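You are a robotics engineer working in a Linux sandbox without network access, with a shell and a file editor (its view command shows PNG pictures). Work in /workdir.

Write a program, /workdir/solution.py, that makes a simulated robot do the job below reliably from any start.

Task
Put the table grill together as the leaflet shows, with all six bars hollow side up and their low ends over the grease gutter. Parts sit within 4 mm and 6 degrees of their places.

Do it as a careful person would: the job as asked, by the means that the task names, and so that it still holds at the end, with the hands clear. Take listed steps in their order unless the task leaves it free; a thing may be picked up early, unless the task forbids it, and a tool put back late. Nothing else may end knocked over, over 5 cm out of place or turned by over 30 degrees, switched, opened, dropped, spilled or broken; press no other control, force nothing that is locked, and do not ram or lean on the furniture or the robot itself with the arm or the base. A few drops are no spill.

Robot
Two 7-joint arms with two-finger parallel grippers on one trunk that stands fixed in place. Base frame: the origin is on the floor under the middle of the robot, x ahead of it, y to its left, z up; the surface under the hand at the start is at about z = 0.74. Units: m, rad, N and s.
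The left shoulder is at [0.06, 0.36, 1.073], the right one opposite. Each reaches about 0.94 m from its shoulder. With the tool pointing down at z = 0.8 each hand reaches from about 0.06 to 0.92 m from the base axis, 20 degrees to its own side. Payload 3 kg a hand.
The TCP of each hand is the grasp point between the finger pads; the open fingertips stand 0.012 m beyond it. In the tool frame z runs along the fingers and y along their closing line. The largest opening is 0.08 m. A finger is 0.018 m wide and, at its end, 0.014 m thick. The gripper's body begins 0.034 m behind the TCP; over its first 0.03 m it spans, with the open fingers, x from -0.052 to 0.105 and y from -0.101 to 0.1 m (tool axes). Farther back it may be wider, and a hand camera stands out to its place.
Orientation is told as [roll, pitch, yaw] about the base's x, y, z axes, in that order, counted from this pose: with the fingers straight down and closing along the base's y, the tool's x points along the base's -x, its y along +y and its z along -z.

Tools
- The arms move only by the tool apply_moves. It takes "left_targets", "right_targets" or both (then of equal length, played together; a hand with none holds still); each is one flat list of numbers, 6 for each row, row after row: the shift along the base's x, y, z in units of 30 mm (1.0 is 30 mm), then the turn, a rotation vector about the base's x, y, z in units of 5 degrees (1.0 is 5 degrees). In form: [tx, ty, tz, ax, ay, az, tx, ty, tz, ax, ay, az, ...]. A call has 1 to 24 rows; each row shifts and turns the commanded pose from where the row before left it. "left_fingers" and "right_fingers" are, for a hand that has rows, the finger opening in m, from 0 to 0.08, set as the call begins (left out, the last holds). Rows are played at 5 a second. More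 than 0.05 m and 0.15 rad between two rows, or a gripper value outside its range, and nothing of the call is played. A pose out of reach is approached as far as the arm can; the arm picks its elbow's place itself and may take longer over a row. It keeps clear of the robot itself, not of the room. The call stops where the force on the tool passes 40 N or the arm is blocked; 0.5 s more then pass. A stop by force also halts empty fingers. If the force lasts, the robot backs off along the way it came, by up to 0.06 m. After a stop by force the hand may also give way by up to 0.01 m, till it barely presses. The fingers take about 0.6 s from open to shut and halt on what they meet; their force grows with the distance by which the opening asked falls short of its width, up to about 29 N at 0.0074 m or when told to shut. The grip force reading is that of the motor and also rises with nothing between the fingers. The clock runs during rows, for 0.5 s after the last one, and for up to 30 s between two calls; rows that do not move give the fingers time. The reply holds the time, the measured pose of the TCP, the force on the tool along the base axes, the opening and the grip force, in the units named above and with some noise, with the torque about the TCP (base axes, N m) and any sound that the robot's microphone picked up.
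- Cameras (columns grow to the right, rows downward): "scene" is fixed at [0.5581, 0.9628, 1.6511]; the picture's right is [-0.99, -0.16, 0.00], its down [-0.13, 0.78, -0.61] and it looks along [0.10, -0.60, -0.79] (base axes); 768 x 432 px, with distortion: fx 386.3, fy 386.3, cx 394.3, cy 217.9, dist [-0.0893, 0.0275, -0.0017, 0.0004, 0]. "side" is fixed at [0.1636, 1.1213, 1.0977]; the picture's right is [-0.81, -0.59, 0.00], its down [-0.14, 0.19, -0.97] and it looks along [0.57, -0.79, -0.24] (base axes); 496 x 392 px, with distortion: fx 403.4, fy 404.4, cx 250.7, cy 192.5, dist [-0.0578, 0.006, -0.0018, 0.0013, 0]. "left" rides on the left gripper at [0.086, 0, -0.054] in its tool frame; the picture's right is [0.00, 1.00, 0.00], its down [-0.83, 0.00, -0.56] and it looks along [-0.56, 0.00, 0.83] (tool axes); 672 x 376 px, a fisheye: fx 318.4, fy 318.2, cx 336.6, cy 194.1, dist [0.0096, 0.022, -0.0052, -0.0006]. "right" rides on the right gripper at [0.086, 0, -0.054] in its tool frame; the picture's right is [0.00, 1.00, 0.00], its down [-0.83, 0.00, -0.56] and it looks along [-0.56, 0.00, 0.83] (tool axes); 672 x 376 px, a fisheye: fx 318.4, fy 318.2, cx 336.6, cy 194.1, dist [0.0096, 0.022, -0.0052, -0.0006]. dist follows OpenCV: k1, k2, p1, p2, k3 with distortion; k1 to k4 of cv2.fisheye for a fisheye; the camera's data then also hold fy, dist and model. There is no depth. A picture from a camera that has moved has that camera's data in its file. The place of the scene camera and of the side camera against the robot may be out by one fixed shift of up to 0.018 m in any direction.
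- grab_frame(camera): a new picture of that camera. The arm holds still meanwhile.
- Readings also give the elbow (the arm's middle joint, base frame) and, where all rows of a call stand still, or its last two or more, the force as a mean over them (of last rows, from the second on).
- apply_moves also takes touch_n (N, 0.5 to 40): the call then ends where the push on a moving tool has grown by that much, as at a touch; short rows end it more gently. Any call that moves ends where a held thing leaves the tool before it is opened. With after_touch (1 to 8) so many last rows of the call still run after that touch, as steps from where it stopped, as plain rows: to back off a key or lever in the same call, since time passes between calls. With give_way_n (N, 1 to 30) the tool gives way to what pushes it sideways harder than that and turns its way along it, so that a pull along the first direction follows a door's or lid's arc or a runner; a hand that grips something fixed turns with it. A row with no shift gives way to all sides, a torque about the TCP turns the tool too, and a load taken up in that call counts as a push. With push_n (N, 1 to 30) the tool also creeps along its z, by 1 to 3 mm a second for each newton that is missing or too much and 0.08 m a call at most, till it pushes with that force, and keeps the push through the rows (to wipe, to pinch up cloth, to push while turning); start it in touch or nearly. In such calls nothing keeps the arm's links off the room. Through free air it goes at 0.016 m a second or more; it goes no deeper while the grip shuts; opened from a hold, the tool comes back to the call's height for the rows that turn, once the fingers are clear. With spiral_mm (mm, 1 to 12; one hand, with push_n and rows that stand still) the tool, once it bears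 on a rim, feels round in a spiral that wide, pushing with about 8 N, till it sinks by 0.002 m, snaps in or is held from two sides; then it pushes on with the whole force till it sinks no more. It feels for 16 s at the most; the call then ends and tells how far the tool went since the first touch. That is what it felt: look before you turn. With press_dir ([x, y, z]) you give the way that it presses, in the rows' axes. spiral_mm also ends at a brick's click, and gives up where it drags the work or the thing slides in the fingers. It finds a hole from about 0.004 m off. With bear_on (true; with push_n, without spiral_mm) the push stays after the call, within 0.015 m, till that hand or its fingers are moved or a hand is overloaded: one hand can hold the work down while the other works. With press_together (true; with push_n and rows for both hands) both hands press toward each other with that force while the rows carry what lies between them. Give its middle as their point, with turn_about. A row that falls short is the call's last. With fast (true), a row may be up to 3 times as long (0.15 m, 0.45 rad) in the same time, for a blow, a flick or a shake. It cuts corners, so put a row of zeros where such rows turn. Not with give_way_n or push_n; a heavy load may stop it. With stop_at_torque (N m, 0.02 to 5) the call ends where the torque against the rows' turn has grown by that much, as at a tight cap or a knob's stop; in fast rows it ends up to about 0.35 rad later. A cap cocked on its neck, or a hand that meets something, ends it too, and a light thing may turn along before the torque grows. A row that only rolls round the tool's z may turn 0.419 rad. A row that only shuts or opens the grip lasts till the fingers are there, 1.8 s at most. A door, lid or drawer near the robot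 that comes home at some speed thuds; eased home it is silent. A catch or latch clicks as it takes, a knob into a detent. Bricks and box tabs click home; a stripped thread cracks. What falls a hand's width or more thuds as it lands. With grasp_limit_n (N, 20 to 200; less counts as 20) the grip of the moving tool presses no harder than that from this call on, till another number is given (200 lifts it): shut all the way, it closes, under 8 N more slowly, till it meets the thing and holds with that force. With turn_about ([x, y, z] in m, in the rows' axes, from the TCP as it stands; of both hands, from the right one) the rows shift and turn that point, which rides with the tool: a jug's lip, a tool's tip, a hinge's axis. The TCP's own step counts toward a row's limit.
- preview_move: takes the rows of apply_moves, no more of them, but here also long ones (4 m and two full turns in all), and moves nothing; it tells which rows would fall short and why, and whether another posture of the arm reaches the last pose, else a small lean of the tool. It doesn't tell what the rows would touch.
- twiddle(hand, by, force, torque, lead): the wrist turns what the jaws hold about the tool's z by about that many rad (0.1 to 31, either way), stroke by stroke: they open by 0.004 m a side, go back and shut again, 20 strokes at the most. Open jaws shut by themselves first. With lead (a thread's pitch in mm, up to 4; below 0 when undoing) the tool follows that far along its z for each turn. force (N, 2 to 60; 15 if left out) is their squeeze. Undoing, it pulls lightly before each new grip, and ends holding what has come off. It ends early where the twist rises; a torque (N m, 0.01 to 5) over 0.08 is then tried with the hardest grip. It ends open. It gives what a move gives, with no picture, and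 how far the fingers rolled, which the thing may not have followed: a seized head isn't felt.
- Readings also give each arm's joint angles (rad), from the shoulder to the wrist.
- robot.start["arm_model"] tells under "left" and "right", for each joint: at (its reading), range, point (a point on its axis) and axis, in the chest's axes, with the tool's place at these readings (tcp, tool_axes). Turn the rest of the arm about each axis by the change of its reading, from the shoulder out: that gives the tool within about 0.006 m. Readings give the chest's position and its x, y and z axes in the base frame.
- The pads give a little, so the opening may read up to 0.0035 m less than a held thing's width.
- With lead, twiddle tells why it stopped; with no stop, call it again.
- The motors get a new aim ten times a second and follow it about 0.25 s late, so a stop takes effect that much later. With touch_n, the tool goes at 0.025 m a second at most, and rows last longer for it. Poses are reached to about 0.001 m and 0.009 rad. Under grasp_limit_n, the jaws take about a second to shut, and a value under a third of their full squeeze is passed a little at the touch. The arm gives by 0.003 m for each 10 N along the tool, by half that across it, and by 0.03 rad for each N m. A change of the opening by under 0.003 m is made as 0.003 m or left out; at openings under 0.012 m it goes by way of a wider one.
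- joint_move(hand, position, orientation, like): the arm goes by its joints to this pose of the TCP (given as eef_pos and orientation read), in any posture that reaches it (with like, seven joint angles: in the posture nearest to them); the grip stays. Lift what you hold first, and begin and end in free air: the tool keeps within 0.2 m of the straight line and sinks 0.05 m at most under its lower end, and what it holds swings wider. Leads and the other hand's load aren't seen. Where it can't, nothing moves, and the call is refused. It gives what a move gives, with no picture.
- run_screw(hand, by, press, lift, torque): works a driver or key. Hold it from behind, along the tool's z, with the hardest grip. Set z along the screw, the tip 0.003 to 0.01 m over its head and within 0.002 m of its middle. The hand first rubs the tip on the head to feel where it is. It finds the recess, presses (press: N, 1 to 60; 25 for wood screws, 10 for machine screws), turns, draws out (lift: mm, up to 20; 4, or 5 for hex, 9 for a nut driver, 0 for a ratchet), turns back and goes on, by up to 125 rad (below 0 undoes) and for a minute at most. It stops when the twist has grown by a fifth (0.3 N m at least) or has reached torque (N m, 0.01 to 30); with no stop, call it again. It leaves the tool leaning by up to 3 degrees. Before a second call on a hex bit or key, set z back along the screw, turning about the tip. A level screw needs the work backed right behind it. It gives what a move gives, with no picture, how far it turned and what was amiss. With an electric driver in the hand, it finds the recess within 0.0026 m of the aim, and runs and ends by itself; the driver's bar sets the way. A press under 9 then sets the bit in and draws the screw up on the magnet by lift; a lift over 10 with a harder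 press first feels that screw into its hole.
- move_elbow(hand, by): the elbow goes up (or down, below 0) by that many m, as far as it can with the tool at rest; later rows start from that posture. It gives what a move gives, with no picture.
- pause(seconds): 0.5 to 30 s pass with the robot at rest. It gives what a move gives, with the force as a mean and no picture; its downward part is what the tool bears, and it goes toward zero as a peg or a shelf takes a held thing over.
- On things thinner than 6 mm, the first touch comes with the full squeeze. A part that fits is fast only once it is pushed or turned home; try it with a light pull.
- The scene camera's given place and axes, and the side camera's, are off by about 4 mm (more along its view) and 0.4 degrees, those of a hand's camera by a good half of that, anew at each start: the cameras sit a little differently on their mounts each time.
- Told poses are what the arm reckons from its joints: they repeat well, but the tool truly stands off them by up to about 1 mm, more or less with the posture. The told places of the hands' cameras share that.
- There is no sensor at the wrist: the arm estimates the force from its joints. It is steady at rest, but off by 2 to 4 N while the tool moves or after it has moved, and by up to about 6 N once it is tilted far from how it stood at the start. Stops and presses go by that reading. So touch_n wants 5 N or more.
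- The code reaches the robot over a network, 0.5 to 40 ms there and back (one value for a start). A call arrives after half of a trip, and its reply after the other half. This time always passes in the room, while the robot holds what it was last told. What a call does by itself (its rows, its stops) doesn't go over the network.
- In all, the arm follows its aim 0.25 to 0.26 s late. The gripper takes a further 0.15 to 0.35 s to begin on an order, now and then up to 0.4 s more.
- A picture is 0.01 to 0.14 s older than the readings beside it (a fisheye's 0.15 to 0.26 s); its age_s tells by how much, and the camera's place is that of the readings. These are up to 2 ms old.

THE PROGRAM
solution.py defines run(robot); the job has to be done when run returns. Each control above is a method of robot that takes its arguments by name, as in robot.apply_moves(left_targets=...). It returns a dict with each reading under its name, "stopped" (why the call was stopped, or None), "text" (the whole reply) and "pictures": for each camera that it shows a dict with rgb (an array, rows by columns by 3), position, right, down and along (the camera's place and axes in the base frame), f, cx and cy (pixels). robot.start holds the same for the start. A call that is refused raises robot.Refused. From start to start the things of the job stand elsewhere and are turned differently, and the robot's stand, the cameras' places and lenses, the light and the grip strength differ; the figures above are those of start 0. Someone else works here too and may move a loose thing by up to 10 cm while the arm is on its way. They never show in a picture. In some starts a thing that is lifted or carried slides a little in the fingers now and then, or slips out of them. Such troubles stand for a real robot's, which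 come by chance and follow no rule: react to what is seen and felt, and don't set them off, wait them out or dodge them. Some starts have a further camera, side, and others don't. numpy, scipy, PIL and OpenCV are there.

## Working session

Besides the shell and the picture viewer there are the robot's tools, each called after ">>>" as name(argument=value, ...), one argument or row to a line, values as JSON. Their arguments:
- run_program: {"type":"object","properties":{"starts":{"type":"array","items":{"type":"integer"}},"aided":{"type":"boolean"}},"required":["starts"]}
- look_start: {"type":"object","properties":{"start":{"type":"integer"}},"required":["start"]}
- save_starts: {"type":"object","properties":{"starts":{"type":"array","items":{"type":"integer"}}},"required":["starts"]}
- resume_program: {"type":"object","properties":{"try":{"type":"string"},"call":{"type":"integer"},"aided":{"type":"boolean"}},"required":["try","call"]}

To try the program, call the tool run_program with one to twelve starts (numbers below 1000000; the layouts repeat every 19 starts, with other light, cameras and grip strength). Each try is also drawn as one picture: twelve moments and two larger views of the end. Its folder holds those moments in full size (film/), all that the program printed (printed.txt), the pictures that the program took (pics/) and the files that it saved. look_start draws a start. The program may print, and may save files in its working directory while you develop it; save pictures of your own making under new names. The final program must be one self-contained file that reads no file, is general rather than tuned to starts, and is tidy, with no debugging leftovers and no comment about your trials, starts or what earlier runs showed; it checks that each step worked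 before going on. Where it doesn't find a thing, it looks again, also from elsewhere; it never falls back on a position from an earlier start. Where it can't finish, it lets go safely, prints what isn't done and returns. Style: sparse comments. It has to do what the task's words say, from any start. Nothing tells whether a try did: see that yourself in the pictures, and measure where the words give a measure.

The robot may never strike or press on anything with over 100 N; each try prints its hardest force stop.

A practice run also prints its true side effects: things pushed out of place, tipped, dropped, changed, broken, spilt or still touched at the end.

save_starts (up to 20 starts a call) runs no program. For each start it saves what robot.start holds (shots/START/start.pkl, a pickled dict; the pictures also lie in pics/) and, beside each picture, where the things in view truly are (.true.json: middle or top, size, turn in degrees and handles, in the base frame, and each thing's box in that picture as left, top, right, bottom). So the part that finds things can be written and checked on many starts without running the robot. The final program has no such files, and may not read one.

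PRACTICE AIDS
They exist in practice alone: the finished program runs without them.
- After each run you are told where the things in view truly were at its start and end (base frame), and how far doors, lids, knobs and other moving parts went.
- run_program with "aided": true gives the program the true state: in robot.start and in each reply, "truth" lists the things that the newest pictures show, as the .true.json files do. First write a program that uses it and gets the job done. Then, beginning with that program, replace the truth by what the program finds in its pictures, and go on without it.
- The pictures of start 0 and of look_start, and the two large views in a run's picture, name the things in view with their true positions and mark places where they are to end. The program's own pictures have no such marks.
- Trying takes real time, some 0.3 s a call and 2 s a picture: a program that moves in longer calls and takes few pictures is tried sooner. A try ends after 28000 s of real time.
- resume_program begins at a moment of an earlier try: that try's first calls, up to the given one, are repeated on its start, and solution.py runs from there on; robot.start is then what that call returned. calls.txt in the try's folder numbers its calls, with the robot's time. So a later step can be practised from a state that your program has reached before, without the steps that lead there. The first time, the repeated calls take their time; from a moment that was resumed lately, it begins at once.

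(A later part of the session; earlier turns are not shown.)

```bash
cd /workdir && cat src/d_vision.py
```

```text
class View:
    """A hand camera's picture. The mount is that camera's pose in the tool frame."""

    def __init__(self, picture, tool, opening, mount):
        self.focal = np.array([picture["f"], picture.get("fy", picture["f"])])
        self.centre = np.array([picture["cx"], picture["cy"]])
        self.dist = np.array(picture["dist"], float)
        self.tool, self.opening, self.mount = tool, opening, mount
        self.hand, self.load = hand_shape(opening), []
        self.image = cv2.GaussianBlur(np.asarray(picture["rgb"], np.float32), (0, 0), 0.5)

    @property
    def pose(self):
        return self.tool @ self.mount

    @property
    def eye(self):
        return self.pose[:3, 3]

    def project(self, points):
        c = carry(inv(self.pose), points)
        r = np.maximum(np.hypot(c[..., 0], c[..., 1]), 1e-9)
        angle = np.arctan2(r, c[..., 2])
        a2, k = np.minimum(angle, 1.4) ** 2, self.dist
        bent = angle * (1 + a2 * (k[0] + a2 * (k[1] + a2 * (k[2] + a2 * k[3]))))
        return c[..., :2] * (bent / r)[..., None] * self.focal + self.centre

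    def inside(self, pixels, border=5):
        size = np.array(self.image.shape[1::-1])
        within = ((pixels > border) & (pixels < size - 1 - border)).all(-1)
        return within & (np.linalg.norm((pixels - self.centre) / self.focal, axis=-1) < 1.05)

    def sees(self, points, blockers=()):
        seen = self.inside(self.project(points))
        for shape, pose, margin in [(self.hand, self.tool, 1.5 * MM)] + [(s, T, 0.0) for s, T in [*blockers, *self.load]]:
            back = inv(pose)
            seen[seen] = ~shape.cuts(carry(back, self.eye), carry(back, points[seen]), far=0.985, margin=margin)
        return seen

    def sample(self, pixels):
        if pixels.size == 0:
            return np.zeros(pixels.shape[:-1] + (3,), np.float32)
        return cv2.remap(self.image, pixels.astype(np.float32), None, cv2.INTER_LINEAR,
                         borderMode=cv2.BORDER_REPLICATE)


class Profiles:
    """A picture's contrast across expected edges. Offsets count in pixels, or in grains where those look larger."""

    STEP = 0.5

    def __init__(self, view, points, tangents, outward, radius, grain=0.0):
        self.points, self.pixels = points, view.project(points)
        slopes = np.stack([view.project(points + 1e-5 * e) - self.pixels for e in np.eye(3)], 2) / 1e-5
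        along = unit(np.einsum("nij,nj->ni", slopes, tangents))
        across = along[:, ::-1] * (1, -1)
        gain = np.einsum("ni,nij->nj", across, slopes)
        sign = np.where((gain * outward).sum(1) < 0, -1, 1)[:, None]
        scale = np.maximum(grain * np.linalg.norm(gain, axis=1, keepdims=True), 1.0)
        self.across, self.gain = across * sign * scale, gain * sign / scale
        self.offsets = np.arange(-radius - 2, radius + 2.1, self.STEP)
        line = self.pixels[:, None] + self.offsets[:, None] * self.across[:, None]
        profile = sum(view.sample(line + d * along[:, None]) for d in (-1.5, 0, 1.5)) / 3
        self.slope = gaussian_filter1d(profile, 1.0, axis=1, order=1, mode="nearest") / self.STEP
        self.strength = np.linalg.norm(self.slope, axis=2)
        level = gaussian_filter1d(np.linalg.norm(profile, axis=2), 3.0, axis=1, mode="nearest")
        self.contrast = self.strength / (level + 40) * view.inside(line, 2)
        self.peak = np.zeros(self.strength.shape, bool)
        self.peak[:, 1:-1] = (self.strength[:, 1:-1] > self.strength[:, :-2]) & (np.diff(self.strength)[:, 1:] <= 0)
        self.weight = np.ones(len(points))

    def motion(self, frame):
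        """The edges' shift for each component of a small move of the points, in that frame."""
        gain = self.gain @ frame[:3, :3]
        return np.c_[gain, np.cross(carry(inv(frame), self.points), gain)]

    def nearest(self, radius):
        """Offset and quality (0 to 1) of the best edge near each sample."""
        s = self.strength
        quality = np.clip((self.contrast - 0.015) / 0.06, 0, 1) * (self.peak & (np.abs(self.offsets) <= radius))
        merit = quality * (1 + 2 * np.minimum(self.contrast, 0.3)) * (1 - 0.6 * np.abs(self.offsets) / radius)
        rows, best = np.arange(len(s)), np.clip(merit.argmax(1), 1, s.shape[1] - 2)
        a, b, c = s[rows, best - 1], s[rows, best], s[rows, best + 1]
        fine = np.clip(0.5 * (a - c) / np.minimum(a - 2 * b + c, -1e-6), -0.5, 0.5)
        return self.offsets[best] + fine * self.STEP, quality[rows, best]


class Edges(Profiles):
    """The profiles of those edges of a shape that a view shows."""

    GRAIN = 0.6 * MM

    def __init__(self, view, shape, pose, radius, blockers=()):
        eye = carry(inv(pose), view.eye)
        sight = unit(shape.points - eye)
        facing1, facing2 = -(sight * shape.n1).sum(1), -(sight * shape.n2).sum(1)
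        contour = np.minimum(facing1, facing2) < 0.03
        lifted = shape.points + 0.3 * MM * (shape.n1 + shape.n2)
        keep = (np.maximum(facing1, facing2) > 0.03) & (np.abs((sight * shape.tangents).sum(1)) < 0.95)
        keep[keep] = view.sees(carry(pose, lifted[keep]), blockers)
        keep[keep] = ~shape.cuts(eye, lifted[keep])
        outward, R = shape.n2 + np.where(contour, 1, -1)[:, None] * shape.n1, pose[:3, :3].T
        super().__init__(view, carry(pose, shape.points[keep]), shape.tangents[keep] @ R, outward[keep] @ R, radius,
                         self.GRAIN)
        self.outline = contour[keep] & ~shape.cuts(eye, lifted[keep], 1.0, 9.0)
        shade = np.where(self.outline, *shape.shades[keep].T)
        self.weight = np.where(self.outline | (shade != 0), 1.0, np.where(contour[keep], 0.5, 0.3))
        self.contrast *= np.where(shade[:, None] * self.slope.sum(2) < 0, 0.35, 1.0)

    def matches(self):
        found, quality = self.nearest(2.0)
        return np.minimum(2 * quality, 1) * (np.abs(found) < 1.5)


def best_move(profiles, motion, spread):
    """The small move, of about that spread, that lays the most expected edges on edges of the pictures."""
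    contrast = np.vstack([p.contrast * p.peak for p in profiles])
    merit = 2 * np.clip((contrast - 0.012) / 0.04, 0, 1) * (1 + np.minimum(contrast, 0.3))
    merit *= np.concatenate([p.weight for p in profiles])[:, None]
    merit[:, [0, -1]] = 0
    every = slice(None, None, 1 + len(merit) // 700)
    merit, motion = merit[every].astype(np.float32), (motion[every] / Profiles.STEP).astype(np.float32)
    rows, middle = np.arange(len(merit)), merit.shape[1] // 2
    random = np.random.default_rng(0)
    seeds = np.zeros((1, 6))
    for scale, blur in ((1.2, 4.0), (0.35, 2.6), (0.15, 1.8), (0.06, 1.6)):
        table = gaussian_filter1d(merit, blur, axis=1, mode="constant")
        moves = np.vstack([seeds, np.repeat(seeds, 2400 // len(seeds), 0) + scale * random.normal(size=(2400, 6))])
        columns = np.clip(((moves * spread).astype(np.float32) @ motion.T + middle + 0.5).astype(int), 0, 2 * middle)
        score = table[rows, columns].sum(1) - 0.25 * (moves ** 2).sum(1)
        seeds = moves[np.argsort(-score)[:24]]
    return seeds[0] * spread


def solve(profiles, motion, radius, spread, offset):
    """A robust step towards the nearest edges, held back by the spread round an earlier estimate."""
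    found, quality = map(np.concatenate, zip(*[p.nearest(radius) for p in profiles]))
    quality = quality * np.concatenate([p.weight for p in profiles])
    step, prior = np.zeros(6), np.diag(spread ** -2.0)
    for _ in range(4):
        weight = quality / (1 + ((found - motion @ step) / (0.45 * radius)) ** 2) ** 2
        normal = motion.T @ (motion * weight[:, None]) + prior
        step = np.linalg.solve(normal, motion.T @ (weight * found) - prior @ offset)
    return step, np.sqrt(np.diag(np.linalg.inv(normal)))


def spread(x=0.0, y=0.0, z=0.0, roll=0.0, pitch=0.0, yaw=0.0):
    """How far (mm, degrees) a pose may be off."""
    return np.maximum([x * MM, y * MM, z * MM, roll * DEG, pitch * DEG, yaw * DEG], 1e-5)


class Fit:
    """The pose near a guess at which a shape's edges lie best on those in the views."""

    def __init__(self, shape, guess, views, doubt, blockers=(), reach=16, pivot=np.eye(4)):
        self.pose, self.error, self.support, self.latest, self.count = guess, doubt, 0.0, 0.0, 0
        for radius in (reach, 3.0, 2.5, 2.0, 2.0):
            edges = [Edges(view, shape, self.pose, radius, blockers) for view in views]
            motion = np.vstack([e.motion(self.pose @ pivot) for e in edges])
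            if len(motion) < 12:
                return
            if radius == reach:
                step = best_move(edges, motion, doubt)
            else:
                step, self.error = solve(edges, motion, radius, doubt, to_vector(inv(guess @ pivot) @ self.pose @ pivot))
            self.pose = self.pose @ pivot @ from_vector(step) @ inv(pivot)
        hits, weights = np.array([(e.weight @ e.matches(), e.weight.sum()) for e in edges]).T
        self.support, self.count = hits.sum() / weights.sum(), weights.sum()
        self.latest = (hits[-1] + 2 * self.support) / (weights[-1] + 2)


def calibrate(views):
    """Corrects a hand camera's mount from where the fingertips show."""
    mount, told, error = views[0].mount, views[0].mount.copy(), np.zeros(6)
    doubt = spread(2, 2, 3, 0.15, 0.15, 0.15)
    for radius in (24, 3.0, 2.0, 2.0, 1.5):
        profiles = []
        for view in views:
            points, tangents = fingertip_edges(view.opening)
            profiles.append(Profiles(view, carry(view.tool, points), tangents @ view.tool[:3, :3].T, UP, radius))
        motion = -np.vstack([p.motion(view.pose) for p, view in zip(profiles, views)])
        error += best_move(profiles, motion, doubt) if radius > 3 else solve(profiles, motion, radius, doubt, error)[0]
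        mount[:] = told @ from_vector(error)


class Plan:
    """Maps of edge directions on level planes over the table, in which shapes are searched for."""

    CELL = 0.003
    BINS = 12

    def __init__(self, views, low=(0.40, -0.60), high=(1.10, 0.95)):
        self.views, self.low = views, np.array(low)
        self.size = ((np.array(high) - low) / self.CELL).astype(int)
        self.maps = {}

    def level(self, z):
        if z not in self.maps:
            x, y = (self.low[i] + (np.arange(2 * self.size[i]) - 0.5) * self.CELL / 2 for i in (0, 1))
            grid = np.stack(np.broadcast_arrays(x[:, None], y[None], z), -1)
            total, seen = np.zeros((self.BINS, *self.size), np.float32), np.zeros(self.size, np.float32)
            for view in self.views:
                pixels = view.project(grid)
                flat = cv2.GaussianBlur(view.sample(pixels), (0, 0), 0.6)
                gx, gy = (cv2.Sobel(flat, cv2.CV_32F, *d) / 8 for d in ((0, 1), (1, 0)))
                xx, yy, xy = (cv2.blur((a * b).sum(2), (2, 2)) for a, b in ((gx, gx), (gy, gy), (gx, gy)))
                contrast = ((xx - yy) ** 2 + 4 * xy ** 2) ** 0.25 / (np.linalg.norm(flat, axis=2) + 40)
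                merit, double = np.sqrt(np.clip((contrast - 0.015) / 0.1, 0, 1)), np.arctan2(2 * xy, xx - yy)
                coarse = grid[::8, ::8]
                shown = view.sees(coarse.reshape(-1, 3)).reshape(coarse.shape[:2])
                trust = shown * (view.eye[2] - z) ** 2 / ((coarse - view.eye) ** 2).sum(2) ** 2
                trust = cv2.resize(cv2.erode(trust.astype(np.float32), None), tuple(self.size[::-1]))
                for k in range(self.BINS):
                    agree = np.clip((np.cos(double - 2 * np.pi * k / self.BINS) - 0.6) / 0.3, 0, 1)
                    total[k] += trust * cv2.dilate(merit * agree, np.ones((4, 4)))[1::2, 1::2]
                seen += trust
            self.maps[z] = np.pad(total / (seen + 0.1), ((0, 0), (70, 70), (70, 70)))
        return self.maps[z]

    def candidates(self, shape, rest, count, turns=np.pi, allowed=None):
        """Likely poses of a shape that lies in the rest pose, shifted and turned on the table."""
        points, tangents = carry(rest, shape.points), shape.tangents @ rest[:3, :3].T
        rising = np.maximum(shape.n1 @ rest[2, :3], shape.n2 @ rest[2, :3])
        top = (rising > 0.5) & (np.abs(tangents[:, 2]) < 0.3) & (points[:, 2] > (points[:, 2].max() + TABLE_Z) / 2)
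        chosen = np.flatnonzero(top)
        chosen = chosen[np.linspace(0, len(chosen) - 1, min(len(chosen), 110)).astype(int)]
        maps = [self.level(round(float(z) / 0.004) * 0.004) for z in points[chosen, 2]]
        normals = np.arctan2(tangents[chosen, 0], -tangents[chosen, 1])
        best, best_yaw = np.zeros(self.size, np.float32), np.zeros(self.size, np.float32)
        for yaw in np.arange(0, turns, 3 * DEG):
            cells = np.round(carry(turn(z=yaw), points[chosen])[:, :2] / self.CELL).astype(int) + 70
            bins = np.round((normals + yaw) / np.pi * self.BINS).astype(int) % self.BINS
            score = np.zeros(self.size, np.float32)
            for level, k, (i, j) in zip(maps, bins, cells):
                score += level[k, i:i + self.size[0], j:j + self.size[1]]
            best_yaw[score > best] = yaw
            np.maximum(best, score, out=best)
        poses = []
        peaks = np.argwhere((best == cv2.dilate(best, np.ones((7, 7)))) & (best > 0.25 * len(chosen)))
        for cell in peaks[np.argsort(-best[tuple(peaks.T)])][:300]:
            pose = shift(*(self.low + cell * self.CELL)) @ turn(z=float(best_yaw[tuple(cell)])) @ rest
            if len(poses) < count and (allowed is None or allowed(pose)):
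                poses.append(pose)
        return poses


def table_front(views):
    """The table's front edge as (x at y = 0, slope), from the step in hue between floor and table."""
    x, y = np.arange(0.36, 0.80, 0.002), np.linspace(-0.3, 0.7, 41)
    slopes = np.linspace(-0.2, 0.2, 41)
    score = np.zeros((len(slopes), len(x)))
    for view, (i, slope) in itertools.product(views, enumerate(slopes)):
        grid = np.stack(np.broadcast_arrays(x[:, None] + slope * y, y, TABLE_Z - 0.035), -1)
        pixels = view.project(grid)
        colour = view.sample(pixels) + 8
        step = gaussian_filter1d(np.log(colour[..., 1] / colour[..., 0]), 2.0, axis=0, order=1)
        score[i] += (np.clip(step, -0.03, 0.03) * view.inside(pixels, 12)).sum(1)
    i, j = np.unravel_index(score.argmax(), score.shape)
    return x[j], slopes[i]
```

```bash
cd /workdir && cat src/g_plan.py src/h_lookout.py
```

```text
def outline(x, y, z, centre=(0, 0)):
    return box_cloud(np.array([x, y, 0]) * MM, 0.012) + np.array([*centre, z]) * MM


FOOTPRINT = np.vstack([outline(124, 89, 5), outline(160, 51, 46), outline(115, 20, 48, (0, -105))])
FEET = outline(106, 70, 0)
GUTTER_ROOM = outline(128, 32, 5)
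PINCHES = [shift(x * MM, y * MM, z * MM) @ turn(z=yaw * DEG) @ turn(x=lean * DEG) @ DOWNWARD for lean in (0, -14, 14)
           for x, y, z, yaw in [(0, -81, 57, 0), (-35, -81, 57, 0), (35, -81, 57, 0), (0, 81, 72, 0),
                                (-116, 0, 90, 90), (116, 0, 90, 90)]]


@functools.lru_cache(None)
def built_up(kind, without=None):
    """The brazier's relief with the parts up to this kind in their places."""
    return Relief([(BRAZIER, np.eye(4))] + [(k.shape, place) for k in KINDS[:KINDS.index(kind) + 1]
                                            for i, place in enumerate(k.places) if (k, i) != (kind, without)])


@functools.lru_cache(None)
def placings(kind, place):
    """Tool poses for a place, in the brazier's frame, and the cost of having to let go above it."""
    tools = kind.places[place] @ HALF_TURNS[:, None] @ kind.grips
    rise = built_up(kind, place).overlap(tools, kind.hand)
    return tools, np.where(rise < kind.drop, np.clip(rise + 2 * MM, 0, None) * 100, np.inf)


def strain(arm, tools):
    """A cost that grows near the arm's limits and is infinite beyond them."""
    slack, twist = arm.slack(tools), arm.heading(tools)[1]
    cost = np.clip(1 - slack / 0.02, 0, 1) ** 2 + 0.2 * (twist / arm.TWIST) ** 2
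    return np.where((slack > 0) & (twist < arm.TWIST), cost, np.inf)


class Planner:
    """Chooses arms and grips, and where the brazier has to stand for them."""

    BLOCKED = 100.0
    DRAG = 3.0
    CLEARING = 4.0

    def __init__(self, scene, arms):
        self.scene, self.arms = scene, arms
        self.gutter = next((part for part in scene.todo(GUTTER_KIND) if part.carrier is None), None)
        self.reliefs = {}

    def around(self, part):
        if part not in self.reliefs:
            later = KINDS[KINDS.index(part.kind):] + [None]
            self.reliefs[part] = self.scene.relief([t for t in self.scene.loose() if t is not part and t.kind in later])
        return self.reliefs[part]

    def pick_costs(self, kind, pose, around, brazier):
        """Costs by arm, half turn and grip."""
        tools = pose @ HALF_TURNS[:, None] @ kind.grips
        costs = np.array([strain(arm, tools) for arm in self.arms])
        near = np.isfinite(costs).any(0)
        overlap = np.zeros(near.shape)
        overlap[near] = np.maximum(around.overlap(tools[near], kind.slim_hand),
                                   built_up(kind, 0).overlap(inv(brazier) @ tools[near], kind.slim_hand))
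        margin = 0.0 if brazier is self.scene.brazier.pose else 0.008 * unit((brazier - pose)[:3, 3] * (1, 1, 0))
        overhung = built_up(kind, 0).overlap(inv(brazier), carry(pose, kind.rim) + margin) > 0
        return np.where((overlap < -1 * MM) & ~overhung, costs, np.inf)

    def shunned(self, part, grips):
        """Costs by arm, half turn and grip for being like a grip that has failed on the part."""
        costs = np.zeros((2, 2, len(grips)))
        for arm, failed in part.failed_grips:
            apart = (HALF_TURNS[:, None] @ grips - failed)[..., :3, :] * (1, 1, 1, 25)
            costs[self.arms.index(arm)] += 2 * np.exp(-(apart ** 2).sum((2, 3)))
        return costs

    def place_costs(self, kind, place, brazier):
        tools, costs = placings(kind, place)
        return np.array([strain(arm, brazier @ tools) + costs + kind.costs for arm in self.arms])

    def pairing(self, kind, brazier):
        """Pairs the parts of a kind with its free places: a list of (cost, part, place)."""
        parts, places = self.scene.todo(kind), self.scene.free_places(kind)
        picks = [self.pick_costs(kind, part.pose, self.around(part), brazier).min(1) for part in parts]
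        puts = [self.place_costs(kind, place, brazier).min(1) for place in places]
        table = np.array([[min((a + b).min(), self.BLOCKED) for b in puts] for a in picks]).reshape(len(parts), len(places))
        return [(table[i, j], parts[i], places[j]) for i, j in zip(*linear_sum_assignment(table))]

    def drag(self, goal):
        """The best (cost, arm, grip) for sliding the brazier to the goal."""
        brazier = self.scene.brazier.pose
        way = unit(inv(brazier)[:2, :2] @ (goal - brazier)[:2, 3])
        options = [(np.inf, None, None)]
        for arm, grip in itertools.product(self.arms, self.pinches):
            lever = abs(grip[0, 3] * way[1] - grip[1, 3] * way[0])
            cost = strain(arm, np.array([brazier, goal]) @ grip).max() + (lever / 0.07) ** 2 + 50 * (1 + grip[2, 2])
            options.append((cost, arm, grip))
        return min(options, key=lambda option: option[0])

    def pinches(self):
        scene = self.scene
        riders = scene.riders(scene.brazier)
        grips = PINCHES + [part.seat @ shift(x, 0, 0.032) @ DOWNWARD for part in riders
                           if part.kind is RAIL_KIND and part.place is not None for x in np.arange(-0.09, 0.1, 0.018)]
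        grips = np.array([grip @ half for grip in grips for half in HALF_TURNS])
        relief = scene.relief(scene.loose() + [scene.brazier] + riders)
        return grips[relief.overlap(scene.brazier.pose @ grips, hand_cloud(0.016, slim=True)) < 0]

    def sweep(self, goal):
        start = self.scene.brazier.pose
        return np.linspace(start, goal, int(np.linalg.norm(goal - start) / 0.01) + 2)[1:]

    def judge(self, goal, in_the_way):
        """The cost of the rest of the job with the brazier at the goal, and whether the gutter must be set aside."""
        total, clear = 0.0, False
        for rank, kind in enumerate(KINDS):
            costs = [cost for cost, _, _ in self.pairing(kind, goal)]
            if kind is GUTTER_KIND and self.gutter:
                if goal is not self.scene.brazier.pose:
                    overshot = shift(*0.012 * unit((self.gutter.pose - goal)[:2, 3])) @ goal
                    costs = [max(costs[0], self.pairing(kind, overshot)[0][0])]
                aside = min(self.place_costs(kind, 0, goal).min(), self.BLOCKED) + self.CLEARING
                clear = in_the_way or aside < costs[0]
                costs = [aside] if clear else costs
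            total += sum(cost * (1 if cost < self.BLOCKED else 7 ** (3 - rank)) for cost in costs)
        return total, clear

    def stations(self):
        """Places for the brazier, the best first: (cost, pose, whether the gutter must be set aside)."""
        scene, here = self.scene, self.scene.brazier.pose
        fixed = scene.relief([thing for thing in scene.loose() if thing is not self.gutter])
        gutter = self.gutter and scene.relief([self.gutter])
        cost, clear = self.judge(here, False)
        found = [(cost, here, clear)]
        for dx, dy in itertools.product(np.arange(-0.28, 0.09, 0.02), np.arange(-0.16, 0.17, 0.02)):
            goal, length = shift(dx, dy) @ here, np.hypot(dx, dy)
            if length < 0.03 or not 0.03 < scene.inside_edge(carry(goal, FEET)) < 0.2:
                continue
            if fixed.overlap(self.sweep(goal), FOOTPRINT).max() > 0:
                continue
            effort = self.DRAG + 5 * length + self.drag(goal)[0]
            if effort < cost:
                rest, clear = self.judge(goal, gutter and gutter.overlap(self.sweep(goal), FOOTPRINT).max() > 0)
                found.append((effort + rest, goal, clear))
        return sorted(found, key=lambda station: station[0])

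    def transfer(self, part, pick_costs, place_costs):
        """The best (cost, arm, grip in the part's frame, half turn at the place)."""
        total = pick_costs[:, :, None] + place_costs[:, None]
        arm, before, after, grip = np.unravel_index(total.argmin(), total.shape)
        return total.min(), self.arms[arm], HALF_TURNS[before] @ part.kind.grips[grip], HALF_TURNS[before ^ after]

    def next_step(self):
        """The next arm, part, grip and berth, or None if no part can be done from here."""
        scene, brazier = self.scene, self.scene.brazier.pose
        kind = scene.todo()[0].kind
        pairs = [pair for pair in self.pairing(kind, brazier) if pair[0] < self.BLOCKED]
        if not pairs:
            return None
        _, part, place = min(pairs, key=lambda pair: (scene.neighbours(pair[1]), pair[0]))
        picks = self.pick_costs(kind, part.pose, self.around(part), brazier) + self.shunned(part, kind.grips)
        _, arm, grip, half = self.transfer(part, picks, self.place_costs(kind, place, brazier))
        return arm, part, grip, Berth(kind.places[place] @ half, scene.brazier, place)

    def destination(self, arm, part, goal, origin):
        """The goal for a held part if the arm reaches it, else another free place, else where the part came from."""
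        scene, kind = self.scene, part.kind
        others = [Berth(kind.places[place] @ half, scene.brazier, place)
                  for place in scene.free_places(kind) for half in HALF_TURNS if kind is scene.todo()[0].kind]
        around = scene.relief([thing for thing in scene.things if thing is not part])
        for berth in [goal] + others + [origin]:
            tool = berth.pose @ inv(part.seat)
            if arm.reaches(tool, 5 * MM) and around.overlap(tool, kind.slim_hand) < kind.drop + 3 * MM:
                return berth
        raise Stuck(f"there is no place within reach for the {part.name}")

    def touch(self, bar):
        """An arm, and a tool pose in the bar's frame with the fingertips on its edges."""
        options = []
        for arm, x, tilt, half in itertools.product(self.arms, (-0.04, -0.02, 0, 0.02, 0.04), range(-30, 31, 10), HALF_TURNS):
            touch = half @ shift(x, 0, BAR_KIND.top) @ turn(y=tilt * DEG) @ DOWNWARD @ shift(np.sign(tilt) * 0.009, 0, -0.012)
            options.append((strain(arm, bar.pose @ touch) + (x / 0.04) ** 2 + (tilt / 15) ** 2, arm, touch))
        return min(options, key=lambda option: option[0])[1:]

    def regrip(self, tray, goal):
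        """An arm, a shallow grip on a tray that is near its goal, and the tool's pose to come down at."""
        scene, kind = self.scene, tray.kind
        grips = shift(z=kind.top - 0.008 - carry(kind.grips, np.array([[0, 0, 0.012]]))[..., 2].min()) @ kind.grips
        both = HALF_TURNS[:, None] @ grips
        starts, ends = tray.pose @ both, goal @ both
        aside = ((ends - starts)[..., :3, 3] * starts[..., :3, 1]).sum(-1, keepdims=True)
        starts[..., :3, 3] += np.clip(aside, -3 * MM, 3 * MM) * starts[..., :3, 1]
        around = scene.relief([thing for thing in scene.things if thing is not tray])
        overlap = np.maximum(around.overlap(starts, kind.hand), around.overlap(ends, kind.hand))
        costs = np.array([strain(arm, starts) for arm in self.arms]) + self.shunned(tray, grips)
        costs += kind.costs + 500 * np.clip(overlap + 4 * MM, 0, None)
        arm, half, grip = np.unravel_index(costs.argmin(), costs.shape)
        return self.arms[arm], both[half, grip], starts[half, grip]

    def set_aside(self, goal):
        """Arm, grip and a free spot for the gutter, from which it can be hung once the brazier is at the goal."""
        scene, gutter, here = self.scene, self.gutter, self.scene.brazier.pose
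        others = [(thing.shape, thing.pose) for thing in scene.loose() if thing is not gutter]
        around = Relief(others, TABLE_Z)
        taken = Relief(others + [(BRAZIER, pose) for pose in (here, (here + goal) / 2, goal)], TABLE_Z)
        picks = self.pick_costs(GUTTER_KIND, gutter.pose, around, here)
        hangs = self.place_costs(GUTTER_KIND, 0, goal)
        span = [thing.pose[1, 3] for thing in scene.things]
        options = [(np.inf, None)]
        for x, y, yaw in itertools.product(scene.front[0] + np.arange(0.045, 0.26, 0.03),
                                           np.arange(min(span), max(span), 0.03), (0, 45, 90, 135)):
            spot = shift(x, y, TABLE_Z) @ turn(z=yaw * DEG)
            if scene.inside_edge(carry(spot, GUTTER.points)) < 0.03 or taken.overlap(spot, GUTTER_ROOM) > 0:
                continue
            puts = self.pick_costs(GUTTER_KIND, spot, around, here) + GUTTER_KIND.costs
            cost, arm, grip, half = self.transfer(gutter, picks, puts)
            overshot = shift(*0.02 * unit((spot - goal)[:2, 3])) @ goal
            cost += self.transfer(gutter, self.pick_costs(GUTTER_KIND, spot, around, overshot), hangs)[0]
            options.append((cost + 2 * np.linalg.norm((spot - gutter.pose)[:2, 3]), (arm, grip, spot @ half)))
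        return min(options, key=lambda option: option[0])[1]
class Lookout:
    """Keeps the scene in step with what the hands' cameras show."""

    def __init__(self, robot):
        self.arms = [Arm(robot, "left"), Arm(robot, "right")]
        self.scene = None

    def use(self, arm):
        for other in self.arms:
            if other is not arm and np.linalg.norm((other.pose - other.home)[:3, 3]) > 0.03:
                other.travel(other.home)

    def scan(self, x, opening=None):
        """Pictures of the whole table, by arm."""
        views = {}
        for arm, stops in zip(self.arms, ((0.56, 0.27), (-0.26, 0.02))):
            self.use(arm)
            views[arm] = [arm.overlook(np.array([x, y, TABLE_Z]), shift(x, y) @ DOWNWARD, opening, 0.38) for y in stops]
        return views

    def survey(self):
        first = {arm: arm.look() for arm in self.arms}
        for x in (0.68, 0.75, 0.62):
            views = []
            for arm, own in self.scan(x, 0.08).items():
                calibrate([first[arm]] + own)
                views += own
            front, plan, found = table_front(views + list(first.values())), Plan(views), []
            for shape in (BRAZIER, BAR_SET, RAIL_SET, PAN, GUTTER):
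                fit = search(plan, shape, [shift(z=TABLE_Z)], found, lambda points: on_table(front, points))
                if fit is None:
                    break
                found.append((shape, fit.pose))
            else:
                self.scene = Scene(front, *[pose for _, pose in found])
                return
        raise Stuck("not all of the grill's parts could be found")

    def find(self, thing):
        """Looks for a thing round where it was last seen, then all over the table."""
        scene, last = self.scene, thing.pose[:3, 3]
        others = scene.blockers(thing, *scene.riders(thing))
        arm = min(self.arms, key=lambda arm: np.linalg.norm(arm.shoulder - last) - len(scene.riders(arm)))
        for wide in (False, True, True):
            if wide:
                plan = Plan(sum(self.scan(0.7).values(), []))
            else:
                self.use(arm)
                views = [arm.overlook(np.array([last[0], last[1] + y, TABLE_Z]), shift(*last) @ DOWNWARD, None, 0.36)
                         for y in (-0.06, 0.06)]
                plan = Plan(views, last[:2] - 0.18, last[:2] + 0.18)
            fit = search(plan, scene.whole(thing), [shift(z=TABLE_Z)], others, lambda points: on_table(scene.front, points))
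            if fit:
                thing.put(fit.pose)
                thing.lost = False
                return
        raise Stuck(f"the {thing.name} could not be found")

    def locate(self, thing, views):
        """Updates the pose of something that stands on the table, with all that it carries. A later view refines it."""
        scene, first = self.scene, len(views) == 1
        guess = shift(z=TABLE_Z - thing.pose[2, 3]) @ thing.pose
        doubt = spread(3, 3, 0.5, 0, 0, 1) if thing.kind else spread(3, 3, 1, 0, 0, 1) if first else spread(1, 1, 1, 0, 0, 0.3)
        fit = Fit(scene.whole(thing), guess, views, doubt, scene.blockers(thing, *scene.riders(thing)))
        if fit.latest < 0.45:
            thing.lost = True
            raise Trouble(f"the {thing.name} is no longer where it was")
        thing.put(fit.pose)

    def watch(self, view):
        """Makes sure that the things which a picture shows well have not been moved."""
        scene = self.scene
        for thing in scene.things:
            if thing.carrier is None and thing.shape.edges.size + len(scene.riders(thing)):
                shape = scene.whole(thing)
                if view.sees(carry(thing.pose, shape.points)).mean() > 0.6:
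                    self.locate(thing, [view])

    def measure(self, part, views, doubt):
        """Updates the seat of a part on its carrier. Tells whether it was seen there."""
        fit = Fit(part.shape, part.pose, views, doubt, self.scene.blockers(part))
        if fit.support > 0.55:
            part.put(fit.pose, part.carrier)
        return fit.support > 0.55

    def check_hold(self, arm, part):
        if arm.opening < 1.2 * MM:
            part.put(part.pose)
            part.lost = True
            raise Trouble(f"the {part.name} has left the fingers")

    def look_holding(self, arm, part):
        """Takes a picture, and updates how the part lies in the fingers."""
        self.check_hold(arm, part)
        view = arm.look()
        steady, slid = (Fit(part.shape, part.pose, [view], doubt, self.scene.blockers(), reach, inv(part.seat))
                        for doubt, reach in ((spread(1.5, 0.3, 0.7, 1, 0.7, 0.3), 8), (spread(6, 0.4, 4, 3, 6, 0.3), 32)))
        fit = slid if slid.support > steady.support + 0.1 else steady
        if steady.count > 15:
            if fit.support < 0.5:
                raise Stuck(f"the {part.name} lies askew in the fingers")
            part.put(fit.pose, arm)
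        view.load = [(part.shape, part.pose)]
        return view

    def inspect(self, arm, parts):
        """Measures how parts sit in their places, from two sides where one of them seems not to."""
        views, centre = [], np.mean([part.pose[:3, 3] for part in parts], axis=0)
        for yaw in (0, -40 * DEG * np.sign(wrap(arm.heading(arm.pose)[0] + arm.side))):
            views.append(arm.overlook(centre, turn(z=yaw) @ arm.pose))
            self.locate(self.scene.brazier, views)
            unseen = [part for part in parts if not self.measure(part, views, part.kind.play)]
            parts = [part for part in parts if part in unseen or not part.sits(1.5, 2)]
            if not parts:
                return
        for part in unseen:
            part.place, part.lost = None, True
```

```bash
cd /workdir && cat src/i_job.py; cat exp/common.py exp/trace.py; cat dev/sim.py
```

```text
class Job(Lookout):
    PATIENCE = 6

    def __init__(self, robot):
        super().__init__(robot)
        self.arranged, self.drags, self.done = False, 0, False
        self.origin = self.goal = None

    def grasp(self, arm, part, grip, tool):
        if arm.feel_to(tool):
            arm.fingers(0.0)
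            if abs(arm.opening - part.kind.width) < 1.5 * MM:
                return
            arm.fingers(part.kind.gap)
        part.failed_grips.append((arm, grip))
        raise Trouble(f"the fingers did not get hold of the {part.name}")

    def pick(self, arm, part, grip, goal):
        kind, base = part.kind, part.carrier or part
        self.use(arm)
        hover = shift(z=kind.top - carry(grip, [0, 0, 0.012])[2] + 0.014)
        views = [arm.overlook(part.pose[:3, 3], part.pose @ grip, kind.gap)]
        self.locate(base, views)
        arm.travel(hover @ part.pose @ grip)
        views.append(arm.look())
        self.locate(base, views)
        if base is not part and not self.measure(part, views, spread(2, 0.7, 1, 1, 0.3, 0.3)):
            part.lost = True
            raise Trouble(f"the {part.name} is no longer where it was")
        arm.slide(shift(z=-5 * MM) @ hover @ part.pose @ grip)
        self.grasp(arm, part, grip, part.pose @ grip)
        self.origin, self.goal = Berth(part.seat, part.carrier), goal
        part.carrier, part.seat = arm, inv(grip)
        arm.slide(shift(z=0.04) @ arm.aim, step=0.005)

    def clearance(self, part, pose):
        """How far over a pose the held part must be let go, for the hand to stay off the other things."""
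        around = self.scene.relief([thing for thing in self.scene.things if thing is not part])
        overlap = around.overlap(pose @ inv(part.seat), part.kind.hand)
        return np.clip(overlap + 2 * MM, 0.3 * MM, part.kind.drop + 2 * MM)

    def place(self, arm, part, berth):
        def tool(height):
            return shift(z=height) @ berth.pose @ inv(part.seat)

        def look():
            views.append(self.look_holding(arm, part))
            if berth.carrier:
                self.locate(berth.carrier, views[:1] + views[1:][-1:])
            elif len(views) == 1:
                self.watch(views[0])

        views, hover = [], part.kind.hover
        high = max(arm.CLEAR_Z + 0.02 - tool(0)[2, 3], hover + 0.02)
        arm.travel(tool(high))
        look()
        arm.slide(tool(high - 0.01))
        for attempt in range(5):
            if not arm.feel_to(tool(hover)):
                raise Trouble(f"the {part.name} met something")
            look()
            aside = from_vector(np.roll([1, 0, 0, 0, 0, 0], 1) * (0, 0, 1, -1, 0)[attempt] * MM)
            height = self.clearance(part, berth.pose)
            arm.slide(tool(hover - 5 * MM) @ aside)
            arm.feel_to(tool(height) @ aside)
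            look()
            if close(shift(z=-height) @ part.pose, berth.pose, 3, 3):
                self.let_go(arm, part, berth)
                return
            arm.slide(shift(z=hover - height) @ arm.aim, step=0.005)
        raise Trouble(f"the {part.name} did not go home")

    def let_go(self, arm, part, berth):
        arm.fingers(part.kind.gap)
        part.seat, part.carrier, part.place = berth.seat, berth.carrier, berth.place
        arm.slide(shift(z=0.03) @ arm.aim, step=0.005)

    def deliver(self, part):
        arm, scene = part.carrier, self.scene
        self.check_hold(arm, part)
        self.use(arm)
        self.place(arm, part, Planner(scene, self.arms).destination(arm, part, self.goal, self.origin))
        if part.place is not None:
            self.inspect(arm, [other for other in scene.riders(scene.brazier)
                               if other.kind is part.kind and other.place is not None])

    def adjust(self, tray):
        """Takes a placed tray by its rim again and shifts it by what it is off."""
        brazier, kind = self.scene.brazier, tray.kind
        seat = facing(kind.places[tray.place], tray.seat)
        arm, grip, start = Planner(self.scene, self.arms).regrip(tray, brazier.pose @ seat)
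        start = inv(brazier.pose) @ start
        self.use(arm)
        views = [arm.overlook(brazier.pose[:3, 3] + 0.06 * UP, brazier.pose @ start, kind.gap)]
        self.locate(brazier, views)
        arm.travel(shift(z=0.03) @ brazier.pose @ start)
        self.locate(brazier, views + [arm.look()])
        arm.slide(shift(z=0.02) @ brazier.pose @ start)
        self.grasp(arm, tray, grip, brazier.pose @ start)
        goal = brazier.pose @ seat @ grip
        arm.play([shift(z=2 * MM) @ pose for pose in [arm.aim] + arm.between(arm.aim, goal, 0.002)] + [goal])
        self.let_go(arm, tray, Berth(seat, brazier, tray.place))
        self.inspect(arm, [tray])

    def nudge(self, part):
        """Slides a bar along its notches by the friction of the fingertips on its edges."""
        brazier = self.scene.brazier
        arm, touch = Planner(self.scene, self.arms).touch(part)
        self.use(arm)
        arm.travel(shift(z=0.02) @ part.pose @ touch, 0.012)
        self.locate(brazier, [arm.look()])
        arm.slide(shift(z=0.008) @ part.pose @ touch)
        arm.slide(shift(z=TABLE_Z - brazier.pose[2, 3] - 3 * MM) @ part.pose @ touch, step=0.002)
        way = (inv(part.seat) @ part.kind.places[part.place])[0, 3]
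        arm.slide(shift(*part.pose[:3, 0] * (way + np.sign(way) * 1.5 * MM)) @ arm.aim, step=0.002)
        arm.slide(shift(z=0.02) @ arm.aim, step=0.005)
        part.seat = part.seat @ shift(way)
        self.inspect(arm, [part])

    def drag(self, arm, grip, goal):
        brazier = self.scene.brazier
        self.use(arm)
        views = [arm.overlook(carry(brazier.pose, [0, 0, 0.06]), brazier.pose @ grip, 0.016, 0.3)]
        self.watch(views[0])
        arm.travel(shift(z=0.035) @ brazier.pose @ grip)
        self.locate(brazier, views + [arm.look()])
        if not arm.feel_to(brazier.pose @ grip):
            raise Trouble("the fingers did not get round the brazier's wall")
        arm.fingers(0.0)
        if 2 * MM < arm.opening < 8 * MM:
            self.drags += 1
            arm.slide(shift(*(goal - brazier.pose)[:2, 3]) @ arm.aim, step=0.008)
            brazier.put(shift(*(arm.pose - brazier.pose @ grip)[:2, 3]) @ brazier.pose)
        arm.fingers(0.016)
        arm.slide(shift(z=0.03) @ arm.aim, step=0.005)
        self.locate(brazier, [arm.overlook(carry(brazier.pose, [0, 0, 0.06]), arm.pose)])

    def arrange(self):
        """Takes one step towards a layout in which the arms reach every part and place."""
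        planner = Planner(self.scene, self.arms)
        for _, goal, clear in planner.stations():
            aside = clear and planner.set_aside(goal)
            if aside:
                arm, grip, spot = aside
                return self.pick(arm, planner.gutter, grip, Berth(spot))
            if not clear and goal is self.scene.brazier.pose:
                break
            if not clear and self.drags < 5:
                return self.drag(*planner.drag(goal)[1:], goal)
        self.arranged = True

    def step(self):
        scene = self.scene
        lost = [thing for thing in scene.things if thing.lost]
        held = [part for part in scene.parts if part.held]
        astray = scene.astray()
        if lost:
            self.arranged = False
            self.find(lost[0])
        elif held:
            self.deliver(held[0])
        elif astray:
            astray[0].corrections += 1
            (self.nudge if astray[0].kind is BAR_KIND else self.adjust)(astray[0])
        elif not scene.todo():
            arm = min(self.arms, key=lambda arm: np.linalg.norm((arm.pose - scene.brazier.pose)[:3, 3]))
            self.use(arm)
            self.inspect(arm, [part for part in scene.parts if part.kind is not PAN_KIND])
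            self.done = not scene.todo() and not scene.astray()
        elif not self.arranged:
            self.arrange()
        else:
            move = Planner(scene, self.arms).next_step()
            if move is None:
                self.arranged = False
                raise Trouble(f"no arm can take a {scene.todo()[0].name} to its place")
            self.pick(*move)

    def work(self):
        self.survey()
        troubles = 0
        for _ in range(120):
            try:
                self.step()
            except Trouble as trouble:
                print(f"Trying again: {trouble}.")
                troubles += 1
            if self.done:
                return
            if troubles > self.PATIENCE:
                break
        raise Stuck("too many steps went wrong")

    def finish(self):
        self.use(None)


def run(robot):
    job = Job(robot)
    try:
        job.work()
        print("The grill is put together.")
    except (Stuck, Trouble) as reason:
        print(f"Not finished: {reason}.")
    job.finish()
np.set_printoptions(suppress=True,precision=1,linewidth=200)
def tpose(c,yaw,z=0.74): return shift(c[0],c[1],z)@turn(z=yaw*DEG)
def things(robot,cams=('scene',)):
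    T=[]
    for c in cams: T+=robot.grab_frame(camera=c).get('truth',[])
    return T
def truelayout(T0):
    T=[]
    for t in T0:
        if not any(o['name']==t['name'] and o['centre']==t['centre'] for o in T): T.append(t)
    g=lambda n:[t for t in T if t['name']==n];L={}
    t=g('table brazier')[0];L['brazier']=tpose(t['centre'],t['yaw'])@shift(y=0.018)
    t=g('coal pan')[0];L['pan']=tpose(t['centre'],t['yaw'])
    t=g('grease gutter')[0];L['gutter']=tpose(t['centre'],t['yaw'])
    r=g('notched rail');L['rails']=tpose(np.mean([t['centre'] for t in r],0),r[0]['yaw'])
    r=g('grill bar');L['bars']=tpose(np.mean([t['centre'] for t in r],0),r[0]['yaw']+90)
    return L
def fmt(T):
    v=to_vector(T);return '%s %s'%((v[:3]/MM).round(1),(v[3:]/DEG).round(1))
def grip(x,y,z,tilt): return shift(x*MM,y*MM,z*MM)@turn(y=tilt*DEG)@DOWNWARD
import json,pickle
LOG=[]
_look=Arm.look
def look(self):
    v=_look(self);LOG.append(dict(arm=self.name,tool=self.pose.tolist(),opening=self.opening,mount=self.mount.tolist()));json.dump(LOG,open('log.json','w'));return v
Arm.look=look
import time,traceback
T0=time.time()
_Fit=Fit.__init__
NAMES={id(BRAZIER):'brazier',id(PAN):'pan',id(GUTTER):'gutter',id(RAIL):'rail',id(BAR):'bar',id(BAR_SET):'barset',id(RAIL_SET):'railset'}
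OUT=open('trace.txt','w')
JOB=[]
NCALL=[0]
def say(*a): print(*a,file=OUT,flush=True)
_whole=Scene.whole
def whole(self,thing):
    s=_whole(self,thing);s.label=NAMES.get(id(thing.shape),thing.name)+'+';return s
Scene.whole=whole
def finit(self,shape,guess,views,doubt,*a,**k):
    _Fit(self,shape,guess,views,doubt,*a,**k)
    name=getattr(shape,'label',None) or NAMES.get(id(shape),'set')
    say('     fit',name,'v',[getattr(v,'n',-1) for v in views],'d',fmt(inv(guess)@self.pose),'sup %.2f %.2f n %d'%(self.support,self.latest,self.count),'err',(self.error/np.r_[[MM]*3,[DEG]*3]).round(1))
    FITS.append(dict(shape=name.rstrip('+'),views=[getattr(v,'n',-1) for v in views],pose=self.pose.tolist(),support=float(self.support)));json.dump(FITS,open('fits.json','w'))
FITS=[]
Fit.__init__=finit
_look2=Arm.look
def look2(self):
    v=_look2(self);v.n=len(LOG)-1
    if TRUTH:
        LOG[-1]['truth']=[[t['name'],t['centre'],t['yaw'],t.get('tilt'),t.get('foot_top_z')] for t in TRUTH[0]]
        for p in (JOB[0].scene.riders(self) if JOB and JOB[0].scene else []):
            c=[t for t in TRUTH[0] if p.name.split()[-1] in t['name']]
            mid=carry(p.pose,[0,0,p.kind.top/2])
            if c: t=min(c,key=lambda t:np.linalg.norm(t['centre']-mid));c=np.array(t['centre']);say('   truth held',v.n,p.name,(carry(inv(self.pose),c)/MM).round(1),'off',(((c-mid)@p.pose[:3,:3])/MM).round(1),'tilt',t['tilt'],'h',round((t['foot_top_z'][1]-t['foot_top_z'][0])/MM))
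    return v
TRUTH=[]
Arm.look=look2
_play=Arm.play
def play(self,poses,opening=None,touch=None):
    ok=_play(self,poses,opening,touch)
    e=inv(poses[-1])@self.pose
    if not ok or opening is not None or touch or np.linalg.norm(e[:3,3])>0.0015: say('       play',NCALL[0],self.name,'ok' if ok else 'STOP',touch,'miss',fmt(e),'F',self.force,'w %.1f'%(self.opening/MM))
    return ok
Arm.play=play
def show(x):
    if isinstance(x,Berth): return 'berth(%s %s %s)'%(x.carrier and x.carrier.name,x.place,fmt(x.seat))
    if isinstance(x,list): return str([show(y) for y in x])
    return x.name if hasattr(x,'name') else fmt(x) if isinstance(x,np.ndarray) and x.shape==(4,4) else str(x)[:30]
def snapshot():
    j=JOB[0]
    if j.scene is None: return
    S=j.scene;idx={id(t):i for i,t in enumerate(S.things)};idx.update({id(a):a.name for a in j.arms})
    SNAPS.append(dict(call=NCALL[0],view=len(LOG),front=list(S.front),mounts=[a.mount.tolist() for a in j.arms],things=[dict(seat=t.seat.tolist(),pose=t.pose.tolist(),carrier=idx.get(id(t.carrier)),place=t.place,lost=bool(t.lost)) for t in S.things]))
    for k in ('goal','origin'):
        b=getattr(j,k,None);SNAPS[-1][k]=b and [b.seat.tolist(),idx.get(id(b.carrier)),b.place and int(b.place)]
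    r=j.arms[0].robot.start;SNAPS[-1]['extra']=json.loads(json.dumps({k:r[k] for k in ('arm_model','chest position')},default=lambda a:a.tolist()))
    json.dump(SNAPS,open('snaps.json','w'))
SNAPS=[]
def traced(name):
    f=getattr(Job,name)
    def g(self,*a,**k):
        if not JOB: JOB.append(self)
        say(name,' '.join(show(x) for x in a),'call %d t %.0f cpu %.0f'%(NCALL[0],time.time()-T0,time.process_time()));snapshot()
        try: return f(self,*a,**k)
        except (Trouble,Stuck) as e:
            if not hasattr(e,'said'): e.said=1;say('!!',type(e).__name__,e)
            raise
        finally:
            if name=='inspect':
                for p in a[1]:
                    if p.place is not None: say('  => error',p.name,p.place,fmt(min((inv(p.kind.places[p.place])@p.seat@h for h in HALF_TURNS),key=lambda T:-T[0,0])))
    setattr(Job,name,g)
for n in ('survey','find','pick','place','let_go','inspect','drag','arrange','finish','nudge','adjust','hand_over','right'):
    if hasattr(Job,n): traced(n)
class Spy:
    def __init__(s,r): s.r=r;s.start=r.start;s.Refused=r.Refused
    def __getattr__(s,n):
        f=getattr(s.r,n)
        def g(**k):
            NCALL[0]+=1;r=f(**k)
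            if 'truth' in r and n=='grab_frame': TRUTH[:]=[r['truth']]
            if r.get('stopped'): say('       stopped',NCALL[0],str(r['stopped'])[:200])
            for l in r.get('text','').split('\n'):
                if any(w in l.lower() for w in ('sound','thud','click','hear','short')): say('       text',NCALL[0],l[:200])
            return r
        return g
_run=run
def run(robot):
    try: _run(Spy(robot))
    except Exception: say(traceback.format_exc());print(traceback.format_exc()[-300:])
    print('real %.0f cpu %.0f'%(time.time()-T0,time.process_time()))
from lib import *
class Sim(Job):
    def __init__(s,n,seed,target):
        super().__init__(FakeRobot(n));s.n=n;s.rng=np.random.default_rng(seed);s.target=target;s.out=[];s.worst=1
    def survey(s):
        s.scene=truescene(s.n)
        for t in s.scene.things:
            if t.carrier is None: t.put(shift(*s.rng.normal(size=2)*0.002)@t.pose)
    def use(s,a): pass
    def check_hold(s,a,p): pass
    def find(s,t): t.lost=False
    def inspect(s,a,p): pass
    def near(s,t):
        S=s.scene
        if t is None or t.name!=s.target: return
        s.target=None
        rel=S.relief([o for o in S.things if o is not t and o.carrier is not t and o.carrier not in s.arms]);pts=S.whole(t).cloud[::7].copy();pts[:,2]=0.003
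        for _ in range(200):
            a=s.rng.uniform(0,7);d=s.rng.uniform(0.05,0.1);T=shift(d*np.cos(a),d*np.sin(a))@t.pose
            far=min(np.linalg.norm((T[:2,3]-x.shoulder[:2])) for x in s.arms)
            if rel.overlap(T,pts)<0 and S.inside_edge(carry(T,pts))>0.01 and far<max(0.80,min(np.linalg.norm((t.pose[:2,3]-x.shoulder[:2])) for x in s.arms)):
                s.out.append('[%s %+.0f %+.0f]'%(t.name,*(T-t.pose)[:2,3]*100));t.put(T);t.lost=True;raise Trouble('moved')
    def pick(s,arm,part,grip,goal):
        s.near(part.carrier or part)
        s.origin,s.goal=Berth(part.seat,part.carrier),goal
        arm.pose=part.pose@grip;part.carrier,part.seat=arm,inv(grip)
    def place(s,arm,part,b):
        s.near(b.carrier)
        g=inv(part.seat);g=g if g[1,1]>0 else HALF_TURNS[1]@g
        s.out.append(f'{part.name[0]}{"-" if b.place is None else b.place}{arm.name[0].upper()}'+("(%.0f,%.0f)"%((g@shift(z=.012))[0,3]/MM,np.degrees(np.arctan2(-g[0,2],-g[2,2]))) if VERB else ''))
        part.seat,part.carrier,part.place=b.seat,b.carrier,b.place
    def drag(s,arm,grip,goal):
        B=s.scene.brazier;s.near(B);s.drags+=1;s.out.append('drag%s(%.0f,%.0f)'%(arm.name[0].upper(),*(goal-B.pose)[:2,3]*100))
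        B.put(shift(*s.rng.normal(size=2)*0.003)@goal@turn(z=s.rng.normal()*2*DEG))
VERB=os.environ.get('V')
import builtins
_p=print
import lib;lib.print=lambda *a,**k:None
def print(*a,**k): pass
for target in sys.argv[1].split(','):
  for n in (map(int,sys.argv[3:]) if len(sys.argv)>3 else range(19)):
    j=Sim(n,int(sys.argv[2])+n,target);t0=time.time()
    try: j.work();r='ok'
    except Stuck as e: r='FAIL '+str(e)
    _p(n,r,' '.join(j.out),'%.0fs'%(time.time()-t0),flush=True)
```

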